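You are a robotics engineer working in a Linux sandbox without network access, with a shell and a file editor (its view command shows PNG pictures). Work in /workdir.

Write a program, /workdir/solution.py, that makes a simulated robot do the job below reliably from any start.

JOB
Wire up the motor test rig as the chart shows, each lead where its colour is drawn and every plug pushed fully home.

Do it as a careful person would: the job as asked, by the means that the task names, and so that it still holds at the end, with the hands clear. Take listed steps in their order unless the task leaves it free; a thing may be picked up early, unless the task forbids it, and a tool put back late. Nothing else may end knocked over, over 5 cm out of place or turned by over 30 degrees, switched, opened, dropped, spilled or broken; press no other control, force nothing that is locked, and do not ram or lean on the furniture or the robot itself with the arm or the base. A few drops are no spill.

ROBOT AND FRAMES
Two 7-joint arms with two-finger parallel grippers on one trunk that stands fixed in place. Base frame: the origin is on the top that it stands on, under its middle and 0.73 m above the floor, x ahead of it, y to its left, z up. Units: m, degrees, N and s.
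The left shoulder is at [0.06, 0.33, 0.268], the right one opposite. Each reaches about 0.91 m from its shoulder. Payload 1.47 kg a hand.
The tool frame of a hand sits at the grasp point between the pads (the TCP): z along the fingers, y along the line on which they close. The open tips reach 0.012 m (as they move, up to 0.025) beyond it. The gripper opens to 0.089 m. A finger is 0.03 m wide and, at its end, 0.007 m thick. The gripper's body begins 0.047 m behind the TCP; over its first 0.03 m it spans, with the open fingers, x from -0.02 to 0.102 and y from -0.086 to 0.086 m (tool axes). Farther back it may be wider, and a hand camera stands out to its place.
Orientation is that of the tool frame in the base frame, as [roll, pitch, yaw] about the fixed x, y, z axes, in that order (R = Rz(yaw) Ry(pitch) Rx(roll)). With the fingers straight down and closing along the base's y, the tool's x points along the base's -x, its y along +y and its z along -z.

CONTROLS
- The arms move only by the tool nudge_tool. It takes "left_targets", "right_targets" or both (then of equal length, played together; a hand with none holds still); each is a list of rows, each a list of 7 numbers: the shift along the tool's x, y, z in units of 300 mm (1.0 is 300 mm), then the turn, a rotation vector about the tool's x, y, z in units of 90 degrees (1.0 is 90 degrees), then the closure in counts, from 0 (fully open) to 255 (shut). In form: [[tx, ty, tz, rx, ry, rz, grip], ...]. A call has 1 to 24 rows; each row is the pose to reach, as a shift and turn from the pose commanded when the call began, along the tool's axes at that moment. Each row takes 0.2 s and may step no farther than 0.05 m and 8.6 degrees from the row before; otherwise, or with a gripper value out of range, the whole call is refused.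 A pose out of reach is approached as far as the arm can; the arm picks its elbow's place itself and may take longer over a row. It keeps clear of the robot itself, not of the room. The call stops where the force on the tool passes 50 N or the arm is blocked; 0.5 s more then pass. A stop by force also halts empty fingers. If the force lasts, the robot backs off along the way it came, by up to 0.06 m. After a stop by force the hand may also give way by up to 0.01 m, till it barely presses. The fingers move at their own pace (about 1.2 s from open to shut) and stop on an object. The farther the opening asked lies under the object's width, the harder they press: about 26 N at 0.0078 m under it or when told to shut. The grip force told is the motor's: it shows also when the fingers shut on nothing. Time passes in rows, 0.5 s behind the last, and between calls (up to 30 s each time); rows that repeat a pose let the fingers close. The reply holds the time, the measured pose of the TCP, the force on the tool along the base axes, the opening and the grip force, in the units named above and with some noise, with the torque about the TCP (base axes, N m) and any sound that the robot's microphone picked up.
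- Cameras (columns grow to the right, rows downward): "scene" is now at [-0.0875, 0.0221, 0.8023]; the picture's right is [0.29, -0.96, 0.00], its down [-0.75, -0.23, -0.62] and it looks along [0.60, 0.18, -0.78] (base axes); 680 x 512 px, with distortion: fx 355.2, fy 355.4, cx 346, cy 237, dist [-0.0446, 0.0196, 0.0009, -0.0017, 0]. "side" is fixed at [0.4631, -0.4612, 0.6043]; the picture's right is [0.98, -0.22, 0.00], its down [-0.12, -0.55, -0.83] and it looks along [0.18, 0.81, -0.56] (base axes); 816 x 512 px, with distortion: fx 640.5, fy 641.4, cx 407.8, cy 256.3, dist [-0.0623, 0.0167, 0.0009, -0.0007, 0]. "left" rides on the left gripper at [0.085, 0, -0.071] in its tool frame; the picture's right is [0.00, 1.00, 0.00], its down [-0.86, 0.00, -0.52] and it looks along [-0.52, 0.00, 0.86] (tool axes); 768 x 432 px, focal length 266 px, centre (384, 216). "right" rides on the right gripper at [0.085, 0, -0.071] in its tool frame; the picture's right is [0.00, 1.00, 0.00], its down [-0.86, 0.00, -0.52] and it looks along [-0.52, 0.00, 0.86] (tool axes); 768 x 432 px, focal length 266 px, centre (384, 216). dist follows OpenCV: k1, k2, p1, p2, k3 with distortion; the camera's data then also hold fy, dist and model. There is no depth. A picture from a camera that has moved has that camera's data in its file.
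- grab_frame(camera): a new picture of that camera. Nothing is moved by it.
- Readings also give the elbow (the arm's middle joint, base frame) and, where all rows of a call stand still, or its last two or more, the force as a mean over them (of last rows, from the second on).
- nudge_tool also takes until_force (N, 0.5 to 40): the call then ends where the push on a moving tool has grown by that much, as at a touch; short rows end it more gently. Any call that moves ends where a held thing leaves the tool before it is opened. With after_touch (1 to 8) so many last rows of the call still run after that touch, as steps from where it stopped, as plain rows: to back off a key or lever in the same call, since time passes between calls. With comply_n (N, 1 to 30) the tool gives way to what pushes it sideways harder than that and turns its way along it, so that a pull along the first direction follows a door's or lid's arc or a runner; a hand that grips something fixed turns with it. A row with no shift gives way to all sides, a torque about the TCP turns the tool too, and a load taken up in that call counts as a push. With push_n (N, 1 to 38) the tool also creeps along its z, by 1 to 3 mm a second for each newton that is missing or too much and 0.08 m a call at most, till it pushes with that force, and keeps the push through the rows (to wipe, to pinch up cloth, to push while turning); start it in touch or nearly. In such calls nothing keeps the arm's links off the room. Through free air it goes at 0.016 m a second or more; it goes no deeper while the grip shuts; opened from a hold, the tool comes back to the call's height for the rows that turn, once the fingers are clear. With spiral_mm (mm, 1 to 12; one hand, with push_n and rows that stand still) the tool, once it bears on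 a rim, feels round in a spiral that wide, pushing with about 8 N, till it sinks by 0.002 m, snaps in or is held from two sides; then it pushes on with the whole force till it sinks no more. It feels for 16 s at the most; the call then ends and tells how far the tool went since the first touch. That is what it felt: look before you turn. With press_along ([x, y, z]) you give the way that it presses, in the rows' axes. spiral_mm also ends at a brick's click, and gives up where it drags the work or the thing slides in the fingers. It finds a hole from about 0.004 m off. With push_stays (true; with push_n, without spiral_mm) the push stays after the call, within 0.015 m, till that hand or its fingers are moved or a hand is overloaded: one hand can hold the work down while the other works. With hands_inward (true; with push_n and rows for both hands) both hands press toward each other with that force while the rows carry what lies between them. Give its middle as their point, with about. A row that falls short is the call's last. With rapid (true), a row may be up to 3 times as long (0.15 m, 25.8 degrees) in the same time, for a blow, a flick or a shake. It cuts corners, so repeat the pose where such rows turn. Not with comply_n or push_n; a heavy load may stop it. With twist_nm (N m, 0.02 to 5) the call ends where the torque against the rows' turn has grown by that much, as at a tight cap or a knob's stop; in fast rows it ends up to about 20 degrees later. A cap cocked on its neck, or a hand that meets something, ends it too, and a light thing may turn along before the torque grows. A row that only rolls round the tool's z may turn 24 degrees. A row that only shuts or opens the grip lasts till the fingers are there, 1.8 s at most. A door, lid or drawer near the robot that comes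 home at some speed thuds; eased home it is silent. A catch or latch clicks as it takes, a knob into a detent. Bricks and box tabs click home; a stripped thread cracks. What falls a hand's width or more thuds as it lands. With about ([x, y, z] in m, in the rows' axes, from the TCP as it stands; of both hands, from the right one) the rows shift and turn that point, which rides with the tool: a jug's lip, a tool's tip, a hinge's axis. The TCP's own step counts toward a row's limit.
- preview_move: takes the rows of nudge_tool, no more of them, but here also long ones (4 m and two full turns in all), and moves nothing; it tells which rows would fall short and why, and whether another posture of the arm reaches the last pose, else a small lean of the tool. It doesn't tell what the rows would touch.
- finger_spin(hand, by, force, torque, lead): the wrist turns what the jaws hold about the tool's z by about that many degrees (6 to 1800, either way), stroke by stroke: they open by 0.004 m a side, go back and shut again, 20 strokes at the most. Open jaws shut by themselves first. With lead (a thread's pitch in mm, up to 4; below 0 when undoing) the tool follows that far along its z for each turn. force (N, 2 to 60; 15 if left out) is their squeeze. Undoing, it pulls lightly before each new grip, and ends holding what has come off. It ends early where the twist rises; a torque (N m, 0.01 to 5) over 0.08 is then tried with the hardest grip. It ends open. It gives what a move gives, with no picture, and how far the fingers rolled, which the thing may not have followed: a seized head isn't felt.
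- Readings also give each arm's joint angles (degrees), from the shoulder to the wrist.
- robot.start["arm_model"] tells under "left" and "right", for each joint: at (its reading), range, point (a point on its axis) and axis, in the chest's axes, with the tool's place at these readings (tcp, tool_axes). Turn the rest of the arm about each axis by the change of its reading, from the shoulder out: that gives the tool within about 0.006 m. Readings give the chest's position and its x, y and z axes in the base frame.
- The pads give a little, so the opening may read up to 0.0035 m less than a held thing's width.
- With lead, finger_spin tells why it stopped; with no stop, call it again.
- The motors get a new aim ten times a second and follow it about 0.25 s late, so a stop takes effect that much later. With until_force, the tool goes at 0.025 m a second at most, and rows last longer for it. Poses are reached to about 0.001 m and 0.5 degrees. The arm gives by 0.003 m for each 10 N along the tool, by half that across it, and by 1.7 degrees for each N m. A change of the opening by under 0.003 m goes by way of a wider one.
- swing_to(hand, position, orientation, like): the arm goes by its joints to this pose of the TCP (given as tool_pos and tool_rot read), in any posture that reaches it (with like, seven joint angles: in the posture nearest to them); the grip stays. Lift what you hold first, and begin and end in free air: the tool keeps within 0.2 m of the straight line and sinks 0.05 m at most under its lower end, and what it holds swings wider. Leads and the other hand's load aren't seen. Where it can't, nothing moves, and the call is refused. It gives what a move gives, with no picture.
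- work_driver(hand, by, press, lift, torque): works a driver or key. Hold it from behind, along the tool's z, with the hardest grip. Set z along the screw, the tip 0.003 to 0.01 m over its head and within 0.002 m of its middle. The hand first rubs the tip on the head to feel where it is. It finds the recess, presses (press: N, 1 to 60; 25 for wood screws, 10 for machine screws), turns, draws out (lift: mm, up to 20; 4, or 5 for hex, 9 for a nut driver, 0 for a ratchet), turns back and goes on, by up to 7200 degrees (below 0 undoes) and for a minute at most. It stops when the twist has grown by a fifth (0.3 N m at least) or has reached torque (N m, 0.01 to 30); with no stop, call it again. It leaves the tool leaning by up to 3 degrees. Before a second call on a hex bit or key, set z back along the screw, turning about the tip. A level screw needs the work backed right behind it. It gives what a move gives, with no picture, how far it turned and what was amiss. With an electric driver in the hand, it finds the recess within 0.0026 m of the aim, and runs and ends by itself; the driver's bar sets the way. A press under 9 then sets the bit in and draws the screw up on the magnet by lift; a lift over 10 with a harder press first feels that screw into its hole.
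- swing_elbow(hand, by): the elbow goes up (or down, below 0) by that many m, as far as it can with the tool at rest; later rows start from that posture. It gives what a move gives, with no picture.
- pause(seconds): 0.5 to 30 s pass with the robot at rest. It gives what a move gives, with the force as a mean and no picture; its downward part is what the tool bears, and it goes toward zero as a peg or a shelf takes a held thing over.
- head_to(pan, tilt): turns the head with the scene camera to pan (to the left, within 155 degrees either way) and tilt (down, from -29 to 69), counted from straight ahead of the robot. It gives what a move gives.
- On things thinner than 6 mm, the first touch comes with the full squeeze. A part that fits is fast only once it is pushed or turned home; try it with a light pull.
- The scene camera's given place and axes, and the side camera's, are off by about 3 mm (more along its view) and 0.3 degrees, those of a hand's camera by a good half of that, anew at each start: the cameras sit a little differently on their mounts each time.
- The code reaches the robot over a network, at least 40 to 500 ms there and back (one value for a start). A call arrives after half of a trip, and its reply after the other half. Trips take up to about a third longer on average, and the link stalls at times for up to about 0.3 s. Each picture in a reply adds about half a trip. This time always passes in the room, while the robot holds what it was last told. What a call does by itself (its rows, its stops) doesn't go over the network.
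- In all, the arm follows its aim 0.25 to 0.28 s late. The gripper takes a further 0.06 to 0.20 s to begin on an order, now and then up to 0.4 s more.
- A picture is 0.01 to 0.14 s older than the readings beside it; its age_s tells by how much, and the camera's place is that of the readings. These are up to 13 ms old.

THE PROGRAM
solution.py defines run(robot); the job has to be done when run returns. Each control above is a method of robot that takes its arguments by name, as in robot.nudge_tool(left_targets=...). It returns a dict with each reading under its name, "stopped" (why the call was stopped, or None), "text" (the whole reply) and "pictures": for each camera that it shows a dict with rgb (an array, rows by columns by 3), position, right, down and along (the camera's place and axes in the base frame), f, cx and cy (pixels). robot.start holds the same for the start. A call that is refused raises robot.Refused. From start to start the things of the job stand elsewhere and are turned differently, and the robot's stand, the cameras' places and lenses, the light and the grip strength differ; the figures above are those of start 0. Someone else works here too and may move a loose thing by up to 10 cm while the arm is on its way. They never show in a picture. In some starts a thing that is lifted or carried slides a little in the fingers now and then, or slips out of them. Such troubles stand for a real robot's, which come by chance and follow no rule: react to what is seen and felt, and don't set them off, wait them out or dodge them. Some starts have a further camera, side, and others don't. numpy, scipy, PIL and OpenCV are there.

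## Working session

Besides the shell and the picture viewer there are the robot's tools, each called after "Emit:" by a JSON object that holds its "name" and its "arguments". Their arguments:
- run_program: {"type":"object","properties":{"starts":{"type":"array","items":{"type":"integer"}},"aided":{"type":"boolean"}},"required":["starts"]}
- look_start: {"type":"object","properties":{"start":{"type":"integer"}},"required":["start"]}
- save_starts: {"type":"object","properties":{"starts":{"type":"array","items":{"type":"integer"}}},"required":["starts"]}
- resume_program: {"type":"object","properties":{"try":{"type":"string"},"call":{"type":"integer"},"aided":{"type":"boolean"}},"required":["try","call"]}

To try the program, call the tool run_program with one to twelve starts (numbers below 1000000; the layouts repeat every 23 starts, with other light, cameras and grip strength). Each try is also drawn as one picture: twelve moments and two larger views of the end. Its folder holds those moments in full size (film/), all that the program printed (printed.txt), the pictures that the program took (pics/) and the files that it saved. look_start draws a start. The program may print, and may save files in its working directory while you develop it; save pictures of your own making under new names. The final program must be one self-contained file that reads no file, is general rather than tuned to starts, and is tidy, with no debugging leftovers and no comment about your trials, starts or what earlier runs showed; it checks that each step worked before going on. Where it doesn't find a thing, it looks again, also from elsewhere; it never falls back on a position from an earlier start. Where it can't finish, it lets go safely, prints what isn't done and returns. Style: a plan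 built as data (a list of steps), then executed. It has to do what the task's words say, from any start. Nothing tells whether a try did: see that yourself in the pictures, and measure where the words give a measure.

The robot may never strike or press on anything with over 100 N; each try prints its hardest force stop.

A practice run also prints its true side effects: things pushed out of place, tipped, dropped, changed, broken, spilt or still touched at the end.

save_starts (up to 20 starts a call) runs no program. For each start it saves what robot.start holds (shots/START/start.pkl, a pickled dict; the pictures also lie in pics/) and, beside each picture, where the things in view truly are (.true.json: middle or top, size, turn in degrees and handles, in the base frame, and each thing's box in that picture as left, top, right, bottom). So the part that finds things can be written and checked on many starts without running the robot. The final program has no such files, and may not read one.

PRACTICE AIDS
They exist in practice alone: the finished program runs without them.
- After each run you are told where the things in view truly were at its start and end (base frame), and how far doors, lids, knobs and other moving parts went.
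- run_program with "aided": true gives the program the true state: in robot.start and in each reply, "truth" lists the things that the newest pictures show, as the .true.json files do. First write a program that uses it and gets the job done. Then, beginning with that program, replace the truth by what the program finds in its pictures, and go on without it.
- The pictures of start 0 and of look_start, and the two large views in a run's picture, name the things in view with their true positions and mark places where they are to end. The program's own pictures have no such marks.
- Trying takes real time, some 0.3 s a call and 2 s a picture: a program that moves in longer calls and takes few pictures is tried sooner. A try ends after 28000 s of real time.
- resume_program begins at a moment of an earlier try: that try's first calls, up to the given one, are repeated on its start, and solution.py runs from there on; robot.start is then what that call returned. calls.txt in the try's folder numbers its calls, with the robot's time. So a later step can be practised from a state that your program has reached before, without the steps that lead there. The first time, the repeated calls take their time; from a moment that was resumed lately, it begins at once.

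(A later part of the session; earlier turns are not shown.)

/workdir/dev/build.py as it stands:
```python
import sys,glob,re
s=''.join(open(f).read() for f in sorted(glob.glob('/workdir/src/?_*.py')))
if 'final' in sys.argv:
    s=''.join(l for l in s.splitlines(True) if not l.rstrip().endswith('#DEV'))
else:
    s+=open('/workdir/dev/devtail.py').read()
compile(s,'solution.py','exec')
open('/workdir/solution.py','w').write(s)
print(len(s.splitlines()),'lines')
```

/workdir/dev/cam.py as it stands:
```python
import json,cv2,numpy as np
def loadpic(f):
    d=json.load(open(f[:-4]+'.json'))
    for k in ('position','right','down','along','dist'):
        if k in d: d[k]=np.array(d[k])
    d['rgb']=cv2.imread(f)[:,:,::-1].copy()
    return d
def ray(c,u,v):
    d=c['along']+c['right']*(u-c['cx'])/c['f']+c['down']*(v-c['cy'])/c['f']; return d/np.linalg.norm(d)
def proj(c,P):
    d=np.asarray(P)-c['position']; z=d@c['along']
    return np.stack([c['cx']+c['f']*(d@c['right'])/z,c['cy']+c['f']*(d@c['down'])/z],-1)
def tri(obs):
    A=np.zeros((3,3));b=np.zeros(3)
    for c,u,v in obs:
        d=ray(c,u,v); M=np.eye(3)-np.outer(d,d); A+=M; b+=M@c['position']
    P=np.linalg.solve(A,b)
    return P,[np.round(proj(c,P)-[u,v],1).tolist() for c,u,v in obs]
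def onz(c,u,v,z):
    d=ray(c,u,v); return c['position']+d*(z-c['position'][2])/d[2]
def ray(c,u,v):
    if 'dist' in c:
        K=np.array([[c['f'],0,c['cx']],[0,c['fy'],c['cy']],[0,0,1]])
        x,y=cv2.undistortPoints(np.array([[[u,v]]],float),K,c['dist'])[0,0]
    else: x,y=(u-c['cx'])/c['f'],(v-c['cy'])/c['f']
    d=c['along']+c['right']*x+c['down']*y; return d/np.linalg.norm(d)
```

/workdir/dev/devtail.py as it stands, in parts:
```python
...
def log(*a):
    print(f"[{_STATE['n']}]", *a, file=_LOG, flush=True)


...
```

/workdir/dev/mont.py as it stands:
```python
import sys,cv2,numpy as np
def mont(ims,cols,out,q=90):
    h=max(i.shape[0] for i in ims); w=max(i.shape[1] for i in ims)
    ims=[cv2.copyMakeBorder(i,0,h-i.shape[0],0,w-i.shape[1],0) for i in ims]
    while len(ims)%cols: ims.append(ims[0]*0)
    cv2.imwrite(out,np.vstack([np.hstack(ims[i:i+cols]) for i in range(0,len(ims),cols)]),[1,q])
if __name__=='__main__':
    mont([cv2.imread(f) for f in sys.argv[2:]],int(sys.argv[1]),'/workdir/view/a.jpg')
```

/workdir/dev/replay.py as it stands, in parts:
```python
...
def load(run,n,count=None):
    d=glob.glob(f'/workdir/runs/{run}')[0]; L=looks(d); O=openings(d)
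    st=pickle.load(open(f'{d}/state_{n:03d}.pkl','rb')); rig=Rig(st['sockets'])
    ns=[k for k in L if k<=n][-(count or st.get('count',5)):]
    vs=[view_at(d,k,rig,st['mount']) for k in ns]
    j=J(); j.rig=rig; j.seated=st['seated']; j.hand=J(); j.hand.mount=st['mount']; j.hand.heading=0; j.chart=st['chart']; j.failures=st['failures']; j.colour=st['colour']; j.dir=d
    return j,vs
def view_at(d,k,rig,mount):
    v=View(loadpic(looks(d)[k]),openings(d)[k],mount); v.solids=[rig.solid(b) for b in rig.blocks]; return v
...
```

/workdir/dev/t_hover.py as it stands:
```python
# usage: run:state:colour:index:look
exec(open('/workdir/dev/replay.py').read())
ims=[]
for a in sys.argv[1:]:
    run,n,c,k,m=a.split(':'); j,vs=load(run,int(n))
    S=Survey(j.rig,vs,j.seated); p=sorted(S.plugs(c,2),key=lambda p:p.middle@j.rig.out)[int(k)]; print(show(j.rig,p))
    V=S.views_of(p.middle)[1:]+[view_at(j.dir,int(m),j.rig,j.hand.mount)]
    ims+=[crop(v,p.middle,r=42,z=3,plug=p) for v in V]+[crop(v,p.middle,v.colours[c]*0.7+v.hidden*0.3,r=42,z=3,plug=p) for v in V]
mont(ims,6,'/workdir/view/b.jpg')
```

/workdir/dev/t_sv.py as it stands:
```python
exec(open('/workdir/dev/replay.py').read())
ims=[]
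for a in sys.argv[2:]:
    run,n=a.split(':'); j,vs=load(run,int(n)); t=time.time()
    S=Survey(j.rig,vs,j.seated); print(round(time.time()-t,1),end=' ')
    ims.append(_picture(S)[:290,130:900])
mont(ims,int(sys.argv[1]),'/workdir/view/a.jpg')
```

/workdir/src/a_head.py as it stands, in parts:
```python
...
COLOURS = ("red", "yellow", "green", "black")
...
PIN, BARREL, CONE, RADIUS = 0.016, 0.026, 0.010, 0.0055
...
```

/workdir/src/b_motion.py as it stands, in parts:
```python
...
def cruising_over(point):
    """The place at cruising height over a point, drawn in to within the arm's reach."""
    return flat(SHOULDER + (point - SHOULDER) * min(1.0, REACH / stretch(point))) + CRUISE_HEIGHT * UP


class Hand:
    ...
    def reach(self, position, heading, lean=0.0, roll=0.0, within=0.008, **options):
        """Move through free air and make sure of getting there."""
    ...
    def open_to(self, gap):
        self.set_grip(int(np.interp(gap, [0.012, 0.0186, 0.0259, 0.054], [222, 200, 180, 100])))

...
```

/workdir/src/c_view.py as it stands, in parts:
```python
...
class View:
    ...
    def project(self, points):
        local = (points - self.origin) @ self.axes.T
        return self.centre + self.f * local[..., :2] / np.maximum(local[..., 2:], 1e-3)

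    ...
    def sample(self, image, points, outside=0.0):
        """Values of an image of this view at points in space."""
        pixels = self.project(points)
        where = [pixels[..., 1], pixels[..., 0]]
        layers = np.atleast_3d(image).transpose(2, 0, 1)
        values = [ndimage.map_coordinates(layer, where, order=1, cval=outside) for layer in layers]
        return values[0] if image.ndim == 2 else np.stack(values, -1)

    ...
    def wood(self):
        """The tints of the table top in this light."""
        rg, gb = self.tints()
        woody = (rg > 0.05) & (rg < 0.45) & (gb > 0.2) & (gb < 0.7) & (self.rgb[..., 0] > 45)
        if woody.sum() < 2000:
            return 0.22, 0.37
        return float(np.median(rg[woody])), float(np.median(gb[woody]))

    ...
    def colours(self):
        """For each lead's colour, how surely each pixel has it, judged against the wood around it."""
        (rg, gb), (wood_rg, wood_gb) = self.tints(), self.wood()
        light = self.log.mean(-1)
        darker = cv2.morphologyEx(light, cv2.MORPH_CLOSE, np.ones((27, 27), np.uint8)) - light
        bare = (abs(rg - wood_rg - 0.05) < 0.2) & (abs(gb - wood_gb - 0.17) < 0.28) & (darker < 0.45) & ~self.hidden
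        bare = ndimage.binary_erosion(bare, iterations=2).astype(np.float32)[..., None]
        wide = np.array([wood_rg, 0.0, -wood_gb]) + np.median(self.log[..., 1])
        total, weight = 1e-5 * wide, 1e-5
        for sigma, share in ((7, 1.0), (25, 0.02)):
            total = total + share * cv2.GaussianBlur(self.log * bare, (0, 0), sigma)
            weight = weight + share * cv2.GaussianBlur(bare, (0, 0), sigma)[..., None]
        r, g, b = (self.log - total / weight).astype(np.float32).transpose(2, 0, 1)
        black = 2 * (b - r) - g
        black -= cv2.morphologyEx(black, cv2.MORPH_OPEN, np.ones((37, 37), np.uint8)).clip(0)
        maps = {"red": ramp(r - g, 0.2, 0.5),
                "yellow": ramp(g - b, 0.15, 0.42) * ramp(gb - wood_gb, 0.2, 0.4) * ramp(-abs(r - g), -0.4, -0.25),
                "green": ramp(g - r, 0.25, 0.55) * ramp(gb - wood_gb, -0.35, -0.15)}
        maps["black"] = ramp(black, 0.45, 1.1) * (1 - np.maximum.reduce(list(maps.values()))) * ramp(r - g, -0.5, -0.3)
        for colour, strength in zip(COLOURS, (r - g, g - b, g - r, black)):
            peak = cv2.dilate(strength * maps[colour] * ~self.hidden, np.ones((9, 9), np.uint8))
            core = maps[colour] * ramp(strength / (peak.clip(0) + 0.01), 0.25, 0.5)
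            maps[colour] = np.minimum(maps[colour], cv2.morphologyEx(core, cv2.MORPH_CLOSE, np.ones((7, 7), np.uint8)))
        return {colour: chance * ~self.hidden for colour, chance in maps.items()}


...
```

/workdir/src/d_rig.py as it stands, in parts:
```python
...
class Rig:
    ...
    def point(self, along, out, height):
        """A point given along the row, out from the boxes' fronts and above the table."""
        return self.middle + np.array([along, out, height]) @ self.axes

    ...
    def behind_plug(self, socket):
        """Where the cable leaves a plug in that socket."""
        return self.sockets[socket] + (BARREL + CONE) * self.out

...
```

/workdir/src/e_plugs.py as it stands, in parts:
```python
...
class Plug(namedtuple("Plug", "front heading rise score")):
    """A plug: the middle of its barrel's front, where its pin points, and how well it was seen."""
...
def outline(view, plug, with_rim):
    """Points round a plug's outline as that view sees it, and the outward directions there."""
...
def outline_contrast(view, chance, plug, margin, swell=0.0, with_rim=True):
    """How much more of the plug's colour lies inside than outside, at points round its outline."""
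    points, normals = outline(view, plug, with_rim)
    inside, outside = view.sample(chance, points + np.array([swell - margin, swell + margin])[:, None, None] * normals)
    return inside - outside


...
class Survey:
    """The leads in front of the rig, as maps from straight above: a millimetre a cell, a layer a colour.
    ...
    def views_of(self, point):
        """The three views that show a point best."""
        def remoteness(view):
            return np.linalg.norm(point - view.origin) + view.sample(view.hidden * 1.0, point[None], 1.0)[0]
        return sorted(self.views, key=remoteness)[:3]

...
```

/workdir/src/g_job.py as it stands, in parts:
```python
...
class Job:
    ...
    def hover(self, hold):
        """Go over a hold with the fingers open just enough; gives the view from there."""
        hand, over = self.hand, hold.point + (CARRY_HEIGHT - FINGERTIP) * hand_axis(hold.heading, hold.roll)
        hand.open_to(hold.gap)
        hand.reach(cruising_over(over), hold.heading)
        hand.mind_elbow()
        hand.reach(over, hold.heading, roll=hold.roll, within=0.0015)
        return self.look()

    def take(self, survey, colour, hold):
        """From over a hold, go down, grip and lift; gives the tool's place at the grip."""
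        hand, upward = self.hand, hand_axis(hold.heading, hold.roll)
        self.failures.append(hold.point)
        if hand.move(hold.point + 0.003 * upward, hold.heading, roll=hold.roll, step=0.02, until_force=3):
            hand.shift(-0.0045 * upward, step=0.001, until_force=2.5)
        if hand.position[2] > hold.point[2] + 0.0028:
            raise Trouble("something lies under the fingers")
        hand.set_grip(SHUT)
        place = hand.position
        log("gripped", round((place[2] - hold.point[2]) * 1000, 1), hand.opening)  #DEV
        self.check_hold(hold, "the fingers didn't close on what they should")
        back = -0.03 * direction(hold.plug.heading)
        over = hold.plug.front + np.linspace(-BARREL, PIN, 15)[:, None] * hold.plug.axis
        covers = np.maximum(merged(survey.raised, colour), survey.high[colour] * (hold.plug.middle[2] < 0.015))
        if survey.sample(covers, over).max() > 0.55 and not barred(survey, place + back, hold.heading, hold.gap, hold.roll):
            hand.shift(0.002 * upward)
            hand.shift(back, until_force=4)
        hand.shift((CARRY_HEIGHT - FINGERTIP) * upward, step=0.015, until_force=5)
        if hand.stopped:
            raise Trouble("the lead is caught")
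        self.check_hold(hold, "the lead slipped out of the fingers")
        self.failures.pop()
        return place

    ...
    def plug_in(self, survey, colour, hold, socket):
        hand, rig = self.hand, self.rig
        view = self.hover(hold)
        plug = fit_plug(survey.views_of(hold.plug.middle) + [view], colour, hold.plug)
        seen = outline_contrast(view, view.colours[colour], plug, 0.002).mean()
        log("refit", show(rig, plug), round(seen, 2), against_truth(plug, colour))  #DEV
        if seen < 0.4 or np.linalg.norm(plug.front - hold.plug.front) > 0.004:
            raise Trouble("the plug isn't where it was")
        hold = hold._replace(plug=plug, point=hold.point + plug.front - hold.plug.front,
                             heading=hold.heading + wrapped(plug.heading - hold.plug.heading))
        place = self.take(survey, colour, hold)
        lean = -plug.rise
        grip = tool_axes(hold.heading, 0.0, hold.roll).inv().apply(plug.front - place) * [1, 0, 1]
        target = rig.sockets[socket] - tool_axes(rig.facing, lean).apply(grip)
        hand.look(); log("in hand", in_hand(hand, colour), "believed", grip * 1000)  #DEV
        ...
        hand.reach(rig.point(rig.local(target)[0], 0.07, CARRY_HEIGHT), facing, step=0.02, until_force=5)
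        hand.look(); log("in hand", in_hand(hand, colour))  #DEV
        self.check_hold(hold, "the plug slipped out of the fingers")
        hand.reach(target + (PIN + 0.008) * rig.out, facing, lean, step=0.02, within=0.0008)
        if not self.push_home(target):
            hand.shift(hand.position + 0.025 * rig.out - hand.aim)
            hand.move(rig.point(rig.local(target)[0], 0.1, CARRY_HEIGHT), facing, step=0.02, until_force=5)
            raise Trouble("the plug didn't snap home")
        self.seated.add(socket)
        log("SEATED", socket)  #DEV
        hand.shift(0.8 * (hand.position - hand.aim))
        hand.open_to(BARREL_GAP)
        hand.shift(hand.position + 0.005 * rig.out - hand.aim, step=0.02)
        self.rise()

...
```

View /workdir/view/b.jpg

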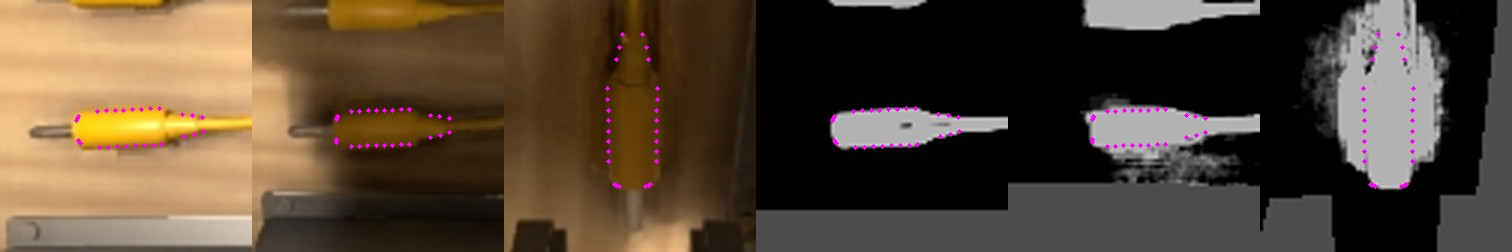

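View /workdir/view/a.jpg

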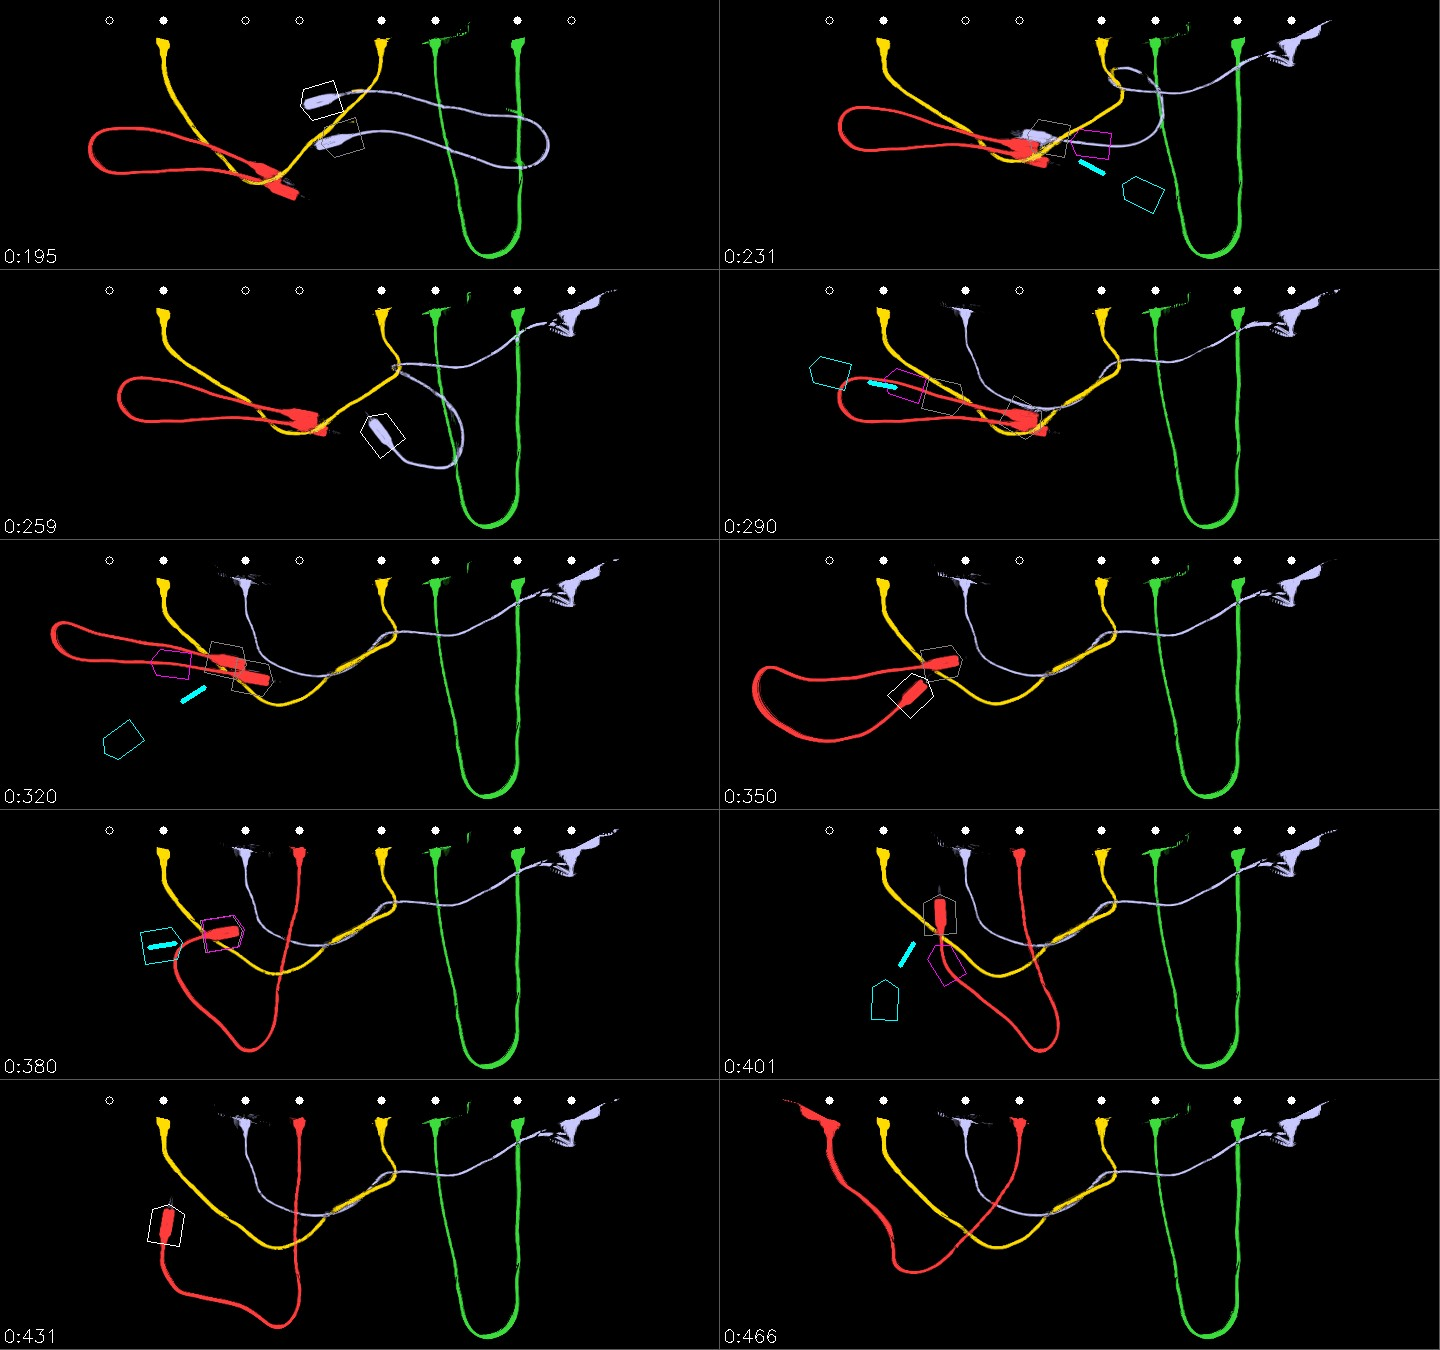

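```bash
cd /workdir; grep -E "J \[ ?-(7|8)[0-9]" -B1 -A1 runs/016_start8/log.txt | cut -c1-150 | head -12; grep -h "elbow" runs/016_start8/log.txt | wc -l; sed -n 1,36p runs/016_start8/log.txt | grep -v look | cut -c1-90,110-140
cat > /tmp/y.py <<'E'
exec(open('/workdir/dev/replay.py').read())
j,vs=load('016_start14',116); v=view_at(j.dir,121,j.rig,j.hand.mount)
c=v.project(j.rig.point(-0.052,0.037,0.0055)).round().astype(int)
print(v.rgb[c[1],c[0]-24:c[0]+25:2].round().astype(int).T)
print((v.log[...,1]-v.log[...,2])[c[1],c[0]-24:c[0]+25:2].round(2), v.wood())
E
python3 /tmp/y.py
```

```text
  .1 t2.1 unz [143.3 452.1 329.5] h360.0 J [ 20. -20.  -3. 120.] F [-0.5  0.1  0.4] op 0.0887   
  .2 t5.3 unz [586.7  79.7 308.9] h330.0 J [-82. -35.  60. 116.] F [ 1.3 -0.1  0.5] op 0.0889   
  .3 t8.7 unz [567.1 140.7 300.1] h229.9 J [-63. -16.  60. 113.] F [-0.1 -0.1 -0.2] op 0.0889   
45
  .1 t2.1 unz [143.3 452.1 329.5] h360.0 J [ 20. -20.  -3. 120.] F [-0.5  0.1  0.4] op 0.0
  .2 t5.3 unz [586.7  79.7 308.9] h330.0 J [-82. -35.  60. 116.] F [ 1.3 -0.1  0.5] op 0.0
  .3 t8.7 unz [567.1 140.7 300.1] h229.9 J [-63. -16.  60. 113.] F [-0.1 -0.1 -0.2] op 0.0
  .4 t12.3 unz [552.2 183.1 279.5] h135.1 J [-42. -12.  44. 120.] F [ 0.8  0.8 -0.3] op 0.
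  .5 t13.4 unz [552.3 183.  279.6] h135.1 J [-42. -12.  44. 120.] F [-0.2 -0.9 -0.6] op 0.hand out of reach, approached a
  .7 t16.2 unz [678.  174.4 137. ] h135.0 J [-21.  40.  36.  82.] F [-0.8  0.4 -0.5] op 0.
  .8 t17.8 unz [677.6 174.2 138.3] h135.0 J [ 0. 34.  5. 84.] F [ 0.  -0.3  0.4] op 0.0889 out of reach, approached as fa
  .10 t20.9 unz [757.5 151.5 136.1] h175.0 J [-11.  28.   2.  94.] F [-0.4  1.1  0.3] op 0
  .12 t24.1 unz [617.7 162.7 135.5] h100.0 J [-14.  11.  15. 120.] F [ 0.1 -0.4  0.1] op 0
  .14 t27.2 unz [476.2 174.4 139.9] h135.0 J [  4.  15.  19. 113.] F [ 0.2 -1.2 -0.4] op 0
  .16 t30.2 unz [518.9 162.  135.8] h170.0 J [ -3.  -0.  14. 134.] F [-0.9  0.6  0.1] op 0
  .18 t33.5 unz [397.5 153.2 134.6] h95.0 J [  9. -12.  16. 146.] F [-0.7 -1.1  0.7] op 0.
[19] rig [0.5202 0.3575 0.    ] 135.01477260936034 [-0.7023  2.2456  1.6439  1.1207  5.040
  .20 t35.9 unz [398.5 152.7 145.5] h95.0 J [  9. -14.  16. 146.] F [-0.4  0.4  0.6] op 0.
  .21 t39.1 unz [578.1 100.8 200.5] h135.0 J [ 4. 26. 12. 93.] F [ 0.6  0.1 -0.2] op 0.088
  .23 t45.5 unz [702.4 234.5 144.2] h135.0 J [-20.  24.  18. 104.] F [ 0.6  0.1 -0.5] op 0
  .25 t47.7 unz [782.1 124.4 146.7] h135.0 J [-38.  24.  22. 107.] F [-1.2  0.9  0.5] op 0
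  .27 t50.2 unz [620.6 123.5 144.5] h135.0 J [-37.  -1.  29. 138.] F [-0.8 -0.3  0.1] op 0
  .28 t51.3 unz [621.  123.6 144.4] h135.0 J [-37.  -1.  29. 138.] F [-0.3  0.1  0.7] op 0 hand out of reach, approached 
  .30 t53.5 unz [458.7 124.8 144.6] h135.0 J [-24. -29.  37. 160.] F [ 0.5 -0.5  0.2] op 0
  .31 t54.8 unz [458.6 125.7 145.6] h135.0 J [-16. -27.  29. 160.] F [-0.1  0.6  1.3] op 0 hand out of reach, approached 
  .33 t57.0 unz [539.9 234.6 145.8] h135.0 J [-28.   6.  39. 130.] F [-0.1 -0.4 -0.5] op 0
  .34 t58.1 unz [539.6 234.3 145.8] h135.0 J [-28.   6.  39. 130.] F [ 0.1  0.1 -0.6] op 0 hand out of reach, approached 
[[53 54 55 55 53 48 46 44 54 62 71 71 71 69 65 61 55 44 40 39 42 45 42 41 39]
 [35 35 36 36 33 28 27 26 34 38 45 45 44 43 40 39 36 26 25 23 25 28 28 28 25]
 [14 13 13 11  8  4  4  2  6  4  6  4  4  5  4  3  6  4  5  4  7 10 10 11 11]]
[0.82 0.85 0.91 1.   1.21 1.53 1.45 1.8  1.42 1.81 1.7  1.86 1.88 1.75 1.9  1.92 1.43 1.42 1.22 1.25 0.99 0.86 0.86 0.75 0.73] (0.22585678100585938, 0.33292198181152344)
```

```bash
cd /workdir; python3 - <<'E'
s=open('src/c_view.py').read()
s=s.replace("zip(COLOURS, (r - g, g - b, g - r, black))","zip(COLOURS, (r - g, g - b + 0.7 * r, g - r, black))").replace("np.ones((9, 9), np.uint8))\n            core","np.ones((17, 17), np.uint8))\n            core").replace("0.01), 0.25, 0.5)","0.01), 0.25, 0.5)")
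open('src/c_view.py','w').write(s)
s=open('src/g_job.py').read()
s=s.replace('''        seen = outline_contrast(view, view.colours[colour], plug, 0.002).mean()
''','''        seen = view.sample(view.colours[colour], plug.front - np.linspace(0.002, BARREL, 13)[:, None] * plug.axis).mean()
''').replace("if seen < 0.4 or","if seen < 0.5 or")
s=s.replace('''        self.failures.append(hold.point)
        if hand.move''','''        if hand.move''').replace('''        hand.open_to(hold.gap)
        hand.reach(cruising_over(over)''','''        self.failures.append(hold.point)
        hand.open_to(hold.gap)
        hand.reach(cruising_over(over)''').replace('''        self.failures.pop()
        return place''','''        return place''').replace('''        self.seated.add(socket)
''','''        self.seated.add(socket)
        self.failures.pop()
''')
open('src/g_job.py','w').write(s)
E
python3 dev/build.py; python3 dev/t_hover.py 016_start14:116:yellow:0:121 016_start8:132:yellow:0:139;  python3 dev/t_sv.py 2 016_start14:116 016_start14:257 016_start8:275 016_start0:231; python3 dev/mont.py 1 view/b.jpg view/a.jpg
```

```text
1207 lines
(-39,37,5.5 h47 r0.0 s1.00)
(-18,47,5.5 h46 r0.0 s1.00)
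2.0 2.5 2.4 2.5 Traceback (most recent call last):
  File "/workdir/dev/t_hover.py", line 7, in <module>
    V=S.views_of(p.middle)[1:]+[view_at(j.dir,int(m),j.rig,j.hand.mount)]
                                ~~~~~~~^^^^^^^^^^^^^^^^^^^^^^^^^^^^^^^^^
  File "<string>", line 22, in view_at
KeyError: 139
```

View /workdir/view/a.jpg

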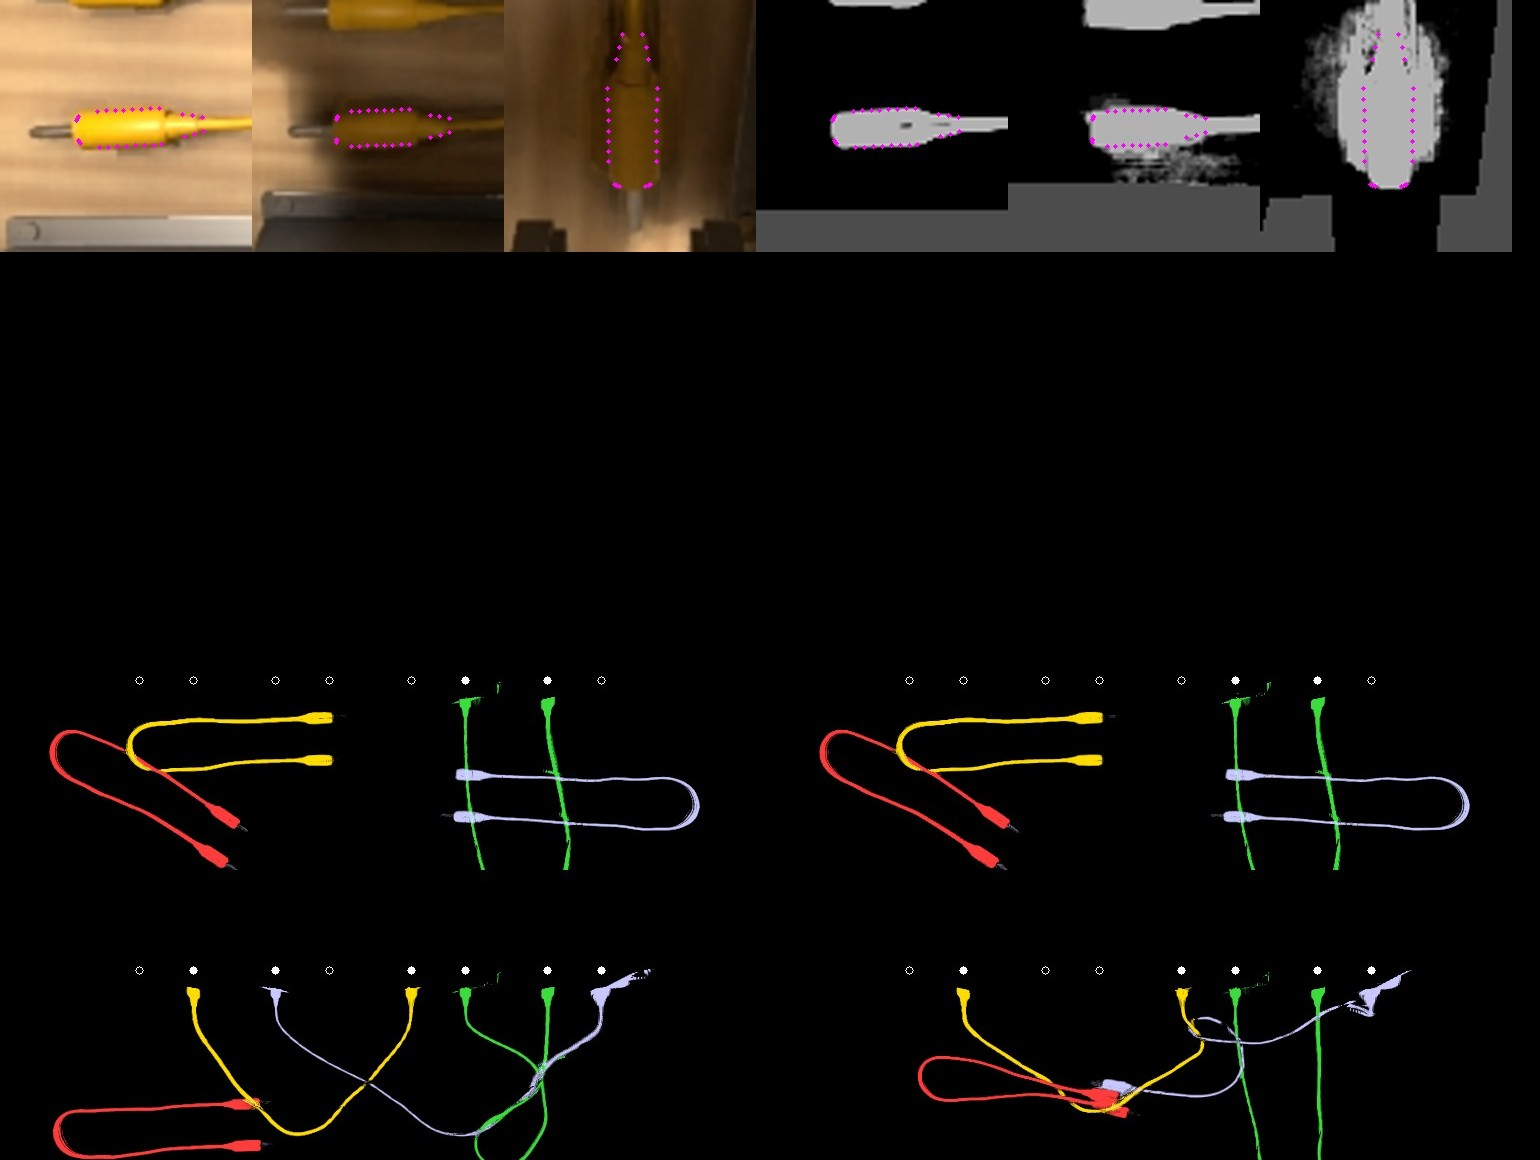

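```bash
cd /workdir; sed -i 's/\[:290,130:900\]/[80:350,160:880]/' dev/t_sv.py; grep -h "drag seen" runs/016*/log.txt | cut -d' ' -f4,5 | cut -c1-12 | tr '\n' ';'; echo; cat > dev/t_seat.py <<'E'
exec(open('/workdir/dev/replay.py').read())
def gap(S,colour,k):
    rig=S.rig; gaps=np.arange(-0.006,PIN,0.001)
    views=S.views_of(rig.behind_plug(k))
    behind=np.r_[np.linspace(0.016,BARREL-0.002,5),BARREL+0.004,BARREL+0.006,BARREL+0.008,BARREL+CONE]
    sc=[]
    for g in gaps:
        plug=Plug(rig.sockets[k]+g*rig.out,rig.facing,0.0,0.0); t=[]
        for v in views:
            pts,_=outline(v,plug,False); w=1-v.sample(ndimage.binary_dilation(v.hidden,iterations=2)*1.0,pts,1.0)
            t.append((outline_contrast(v,v.colours[colour],plug,0.0012,0.0,False),w))
        c,w=np.concatenate(t,1); sc.append((c@w)/(w.sum()+1))
    return gaps[np.argmax(sc)]*1000,max(sc)
for a in sys.argv[1:]:
    run,n=a.split(':'); j,vs=load(run,int(n)); S=Survey(j.rig,vs,j.seated)
    print(a,sorted(j.seated),' '.join('%s%d:%.0f/%.2f/%.1f'%(j.chart[k][0],k,*gap(S,j.chart[k],k),S.sample(S.high[j.chart[k]],j.rig.sockets[k]+np.outer(np.linspace(0.024,0.036,7),j.rig.out)).mean()) for k in range(8)))
E
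python3 dev/t_seat.py 016_start0:466 016_start0:350 016_start0:132 016_start8:375 016_start8:204 016_start14:427 016_start14:325
```

```text
1.0 0.0;1.0 0.0;1.0 0.0;1.0 0.0;1.0 0.0;1.0 0.0;1.0 0.0;1.0 0.0;1.0 0.0;
016_start0:466 [0, 1, 2, 3, 4, 5, 6, 7] r0:0/0.96/1.0 y1:-1/0.92/1.0 b2:-3/0.84/1.0 r3:1/0.95/1.0 y4:1/0.91/1.0 g5:-1/0.96/1.0 g6:-1/0.94/1.0 b7:-2/0.92/1.0
016_start0:350 [1, 2, 4, 5, 6, 7] r0:-6/0.00/0.0 y1:1/0.91/1.0 b2:-3/0.82/1.0 r3:-6/0.00/0.0 y4:-1/0.90/1.0 g5:0/0.96/1.0 g6:-1/0.94/1.0 b7:-2/0.95/1.0
016_start0:132 [5, 6] r0:-6/0.00/0.0 y1:-6/0.00/0.0 b2:-6/0.00/0.0 r3:-6/0.00/0.0 y4:-6/0.00/0.0 g5:-1/0.95/1.0 g6:1/0.95/1.0 b7:-6/0.00/0.0
016_start8:375 [0, 1, 2, 3, 4, 5, 6, 7] r0:0/0.92/1.0 y1:0/0.94/1.0 b2:-2/0.88/1.0 r3:0/0.94/1.0 y4:0/0.93/1.0 g5:-1/0.96/1.0 g6:0/0.94/1.0 b7:-1/0.96/1.0
016_start8:204 [1, 4, 5, 6] r0:-6/0.00/0.0 y1:1/0.94/1.0 b2:-6/0.00/0.0 r3:-6/0.00/0.0 y4:0/0.93/1.0 g5:0/0.97/1.0 g6:-1/0.94/1.0 b7:-6/0.00/0.0
016_start14:427 [0, 2, 3, 5, 6, 7] r0:1/0.95/1.0 y1:13/0.00/0.0 b2:-2/0.83/0.9 r3:1/0.93/1.0 y4:-6/0.00/0.0 g5:1/0.96/1.0 g6:2/0.95/1.0 b7:-1/0.88/1.0
016_start14:325 [5, 6, 7] r0:-6/0.00/0.0 y1:5/0.02/0.0 b2:-6/0.00/0.0 r3:-6/0.00/0.0 y4:-6/0.00/0.0 g5:0/0.96/1.0 g6:2/0.95/1.0 b7:-1/0.91/1.0
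```

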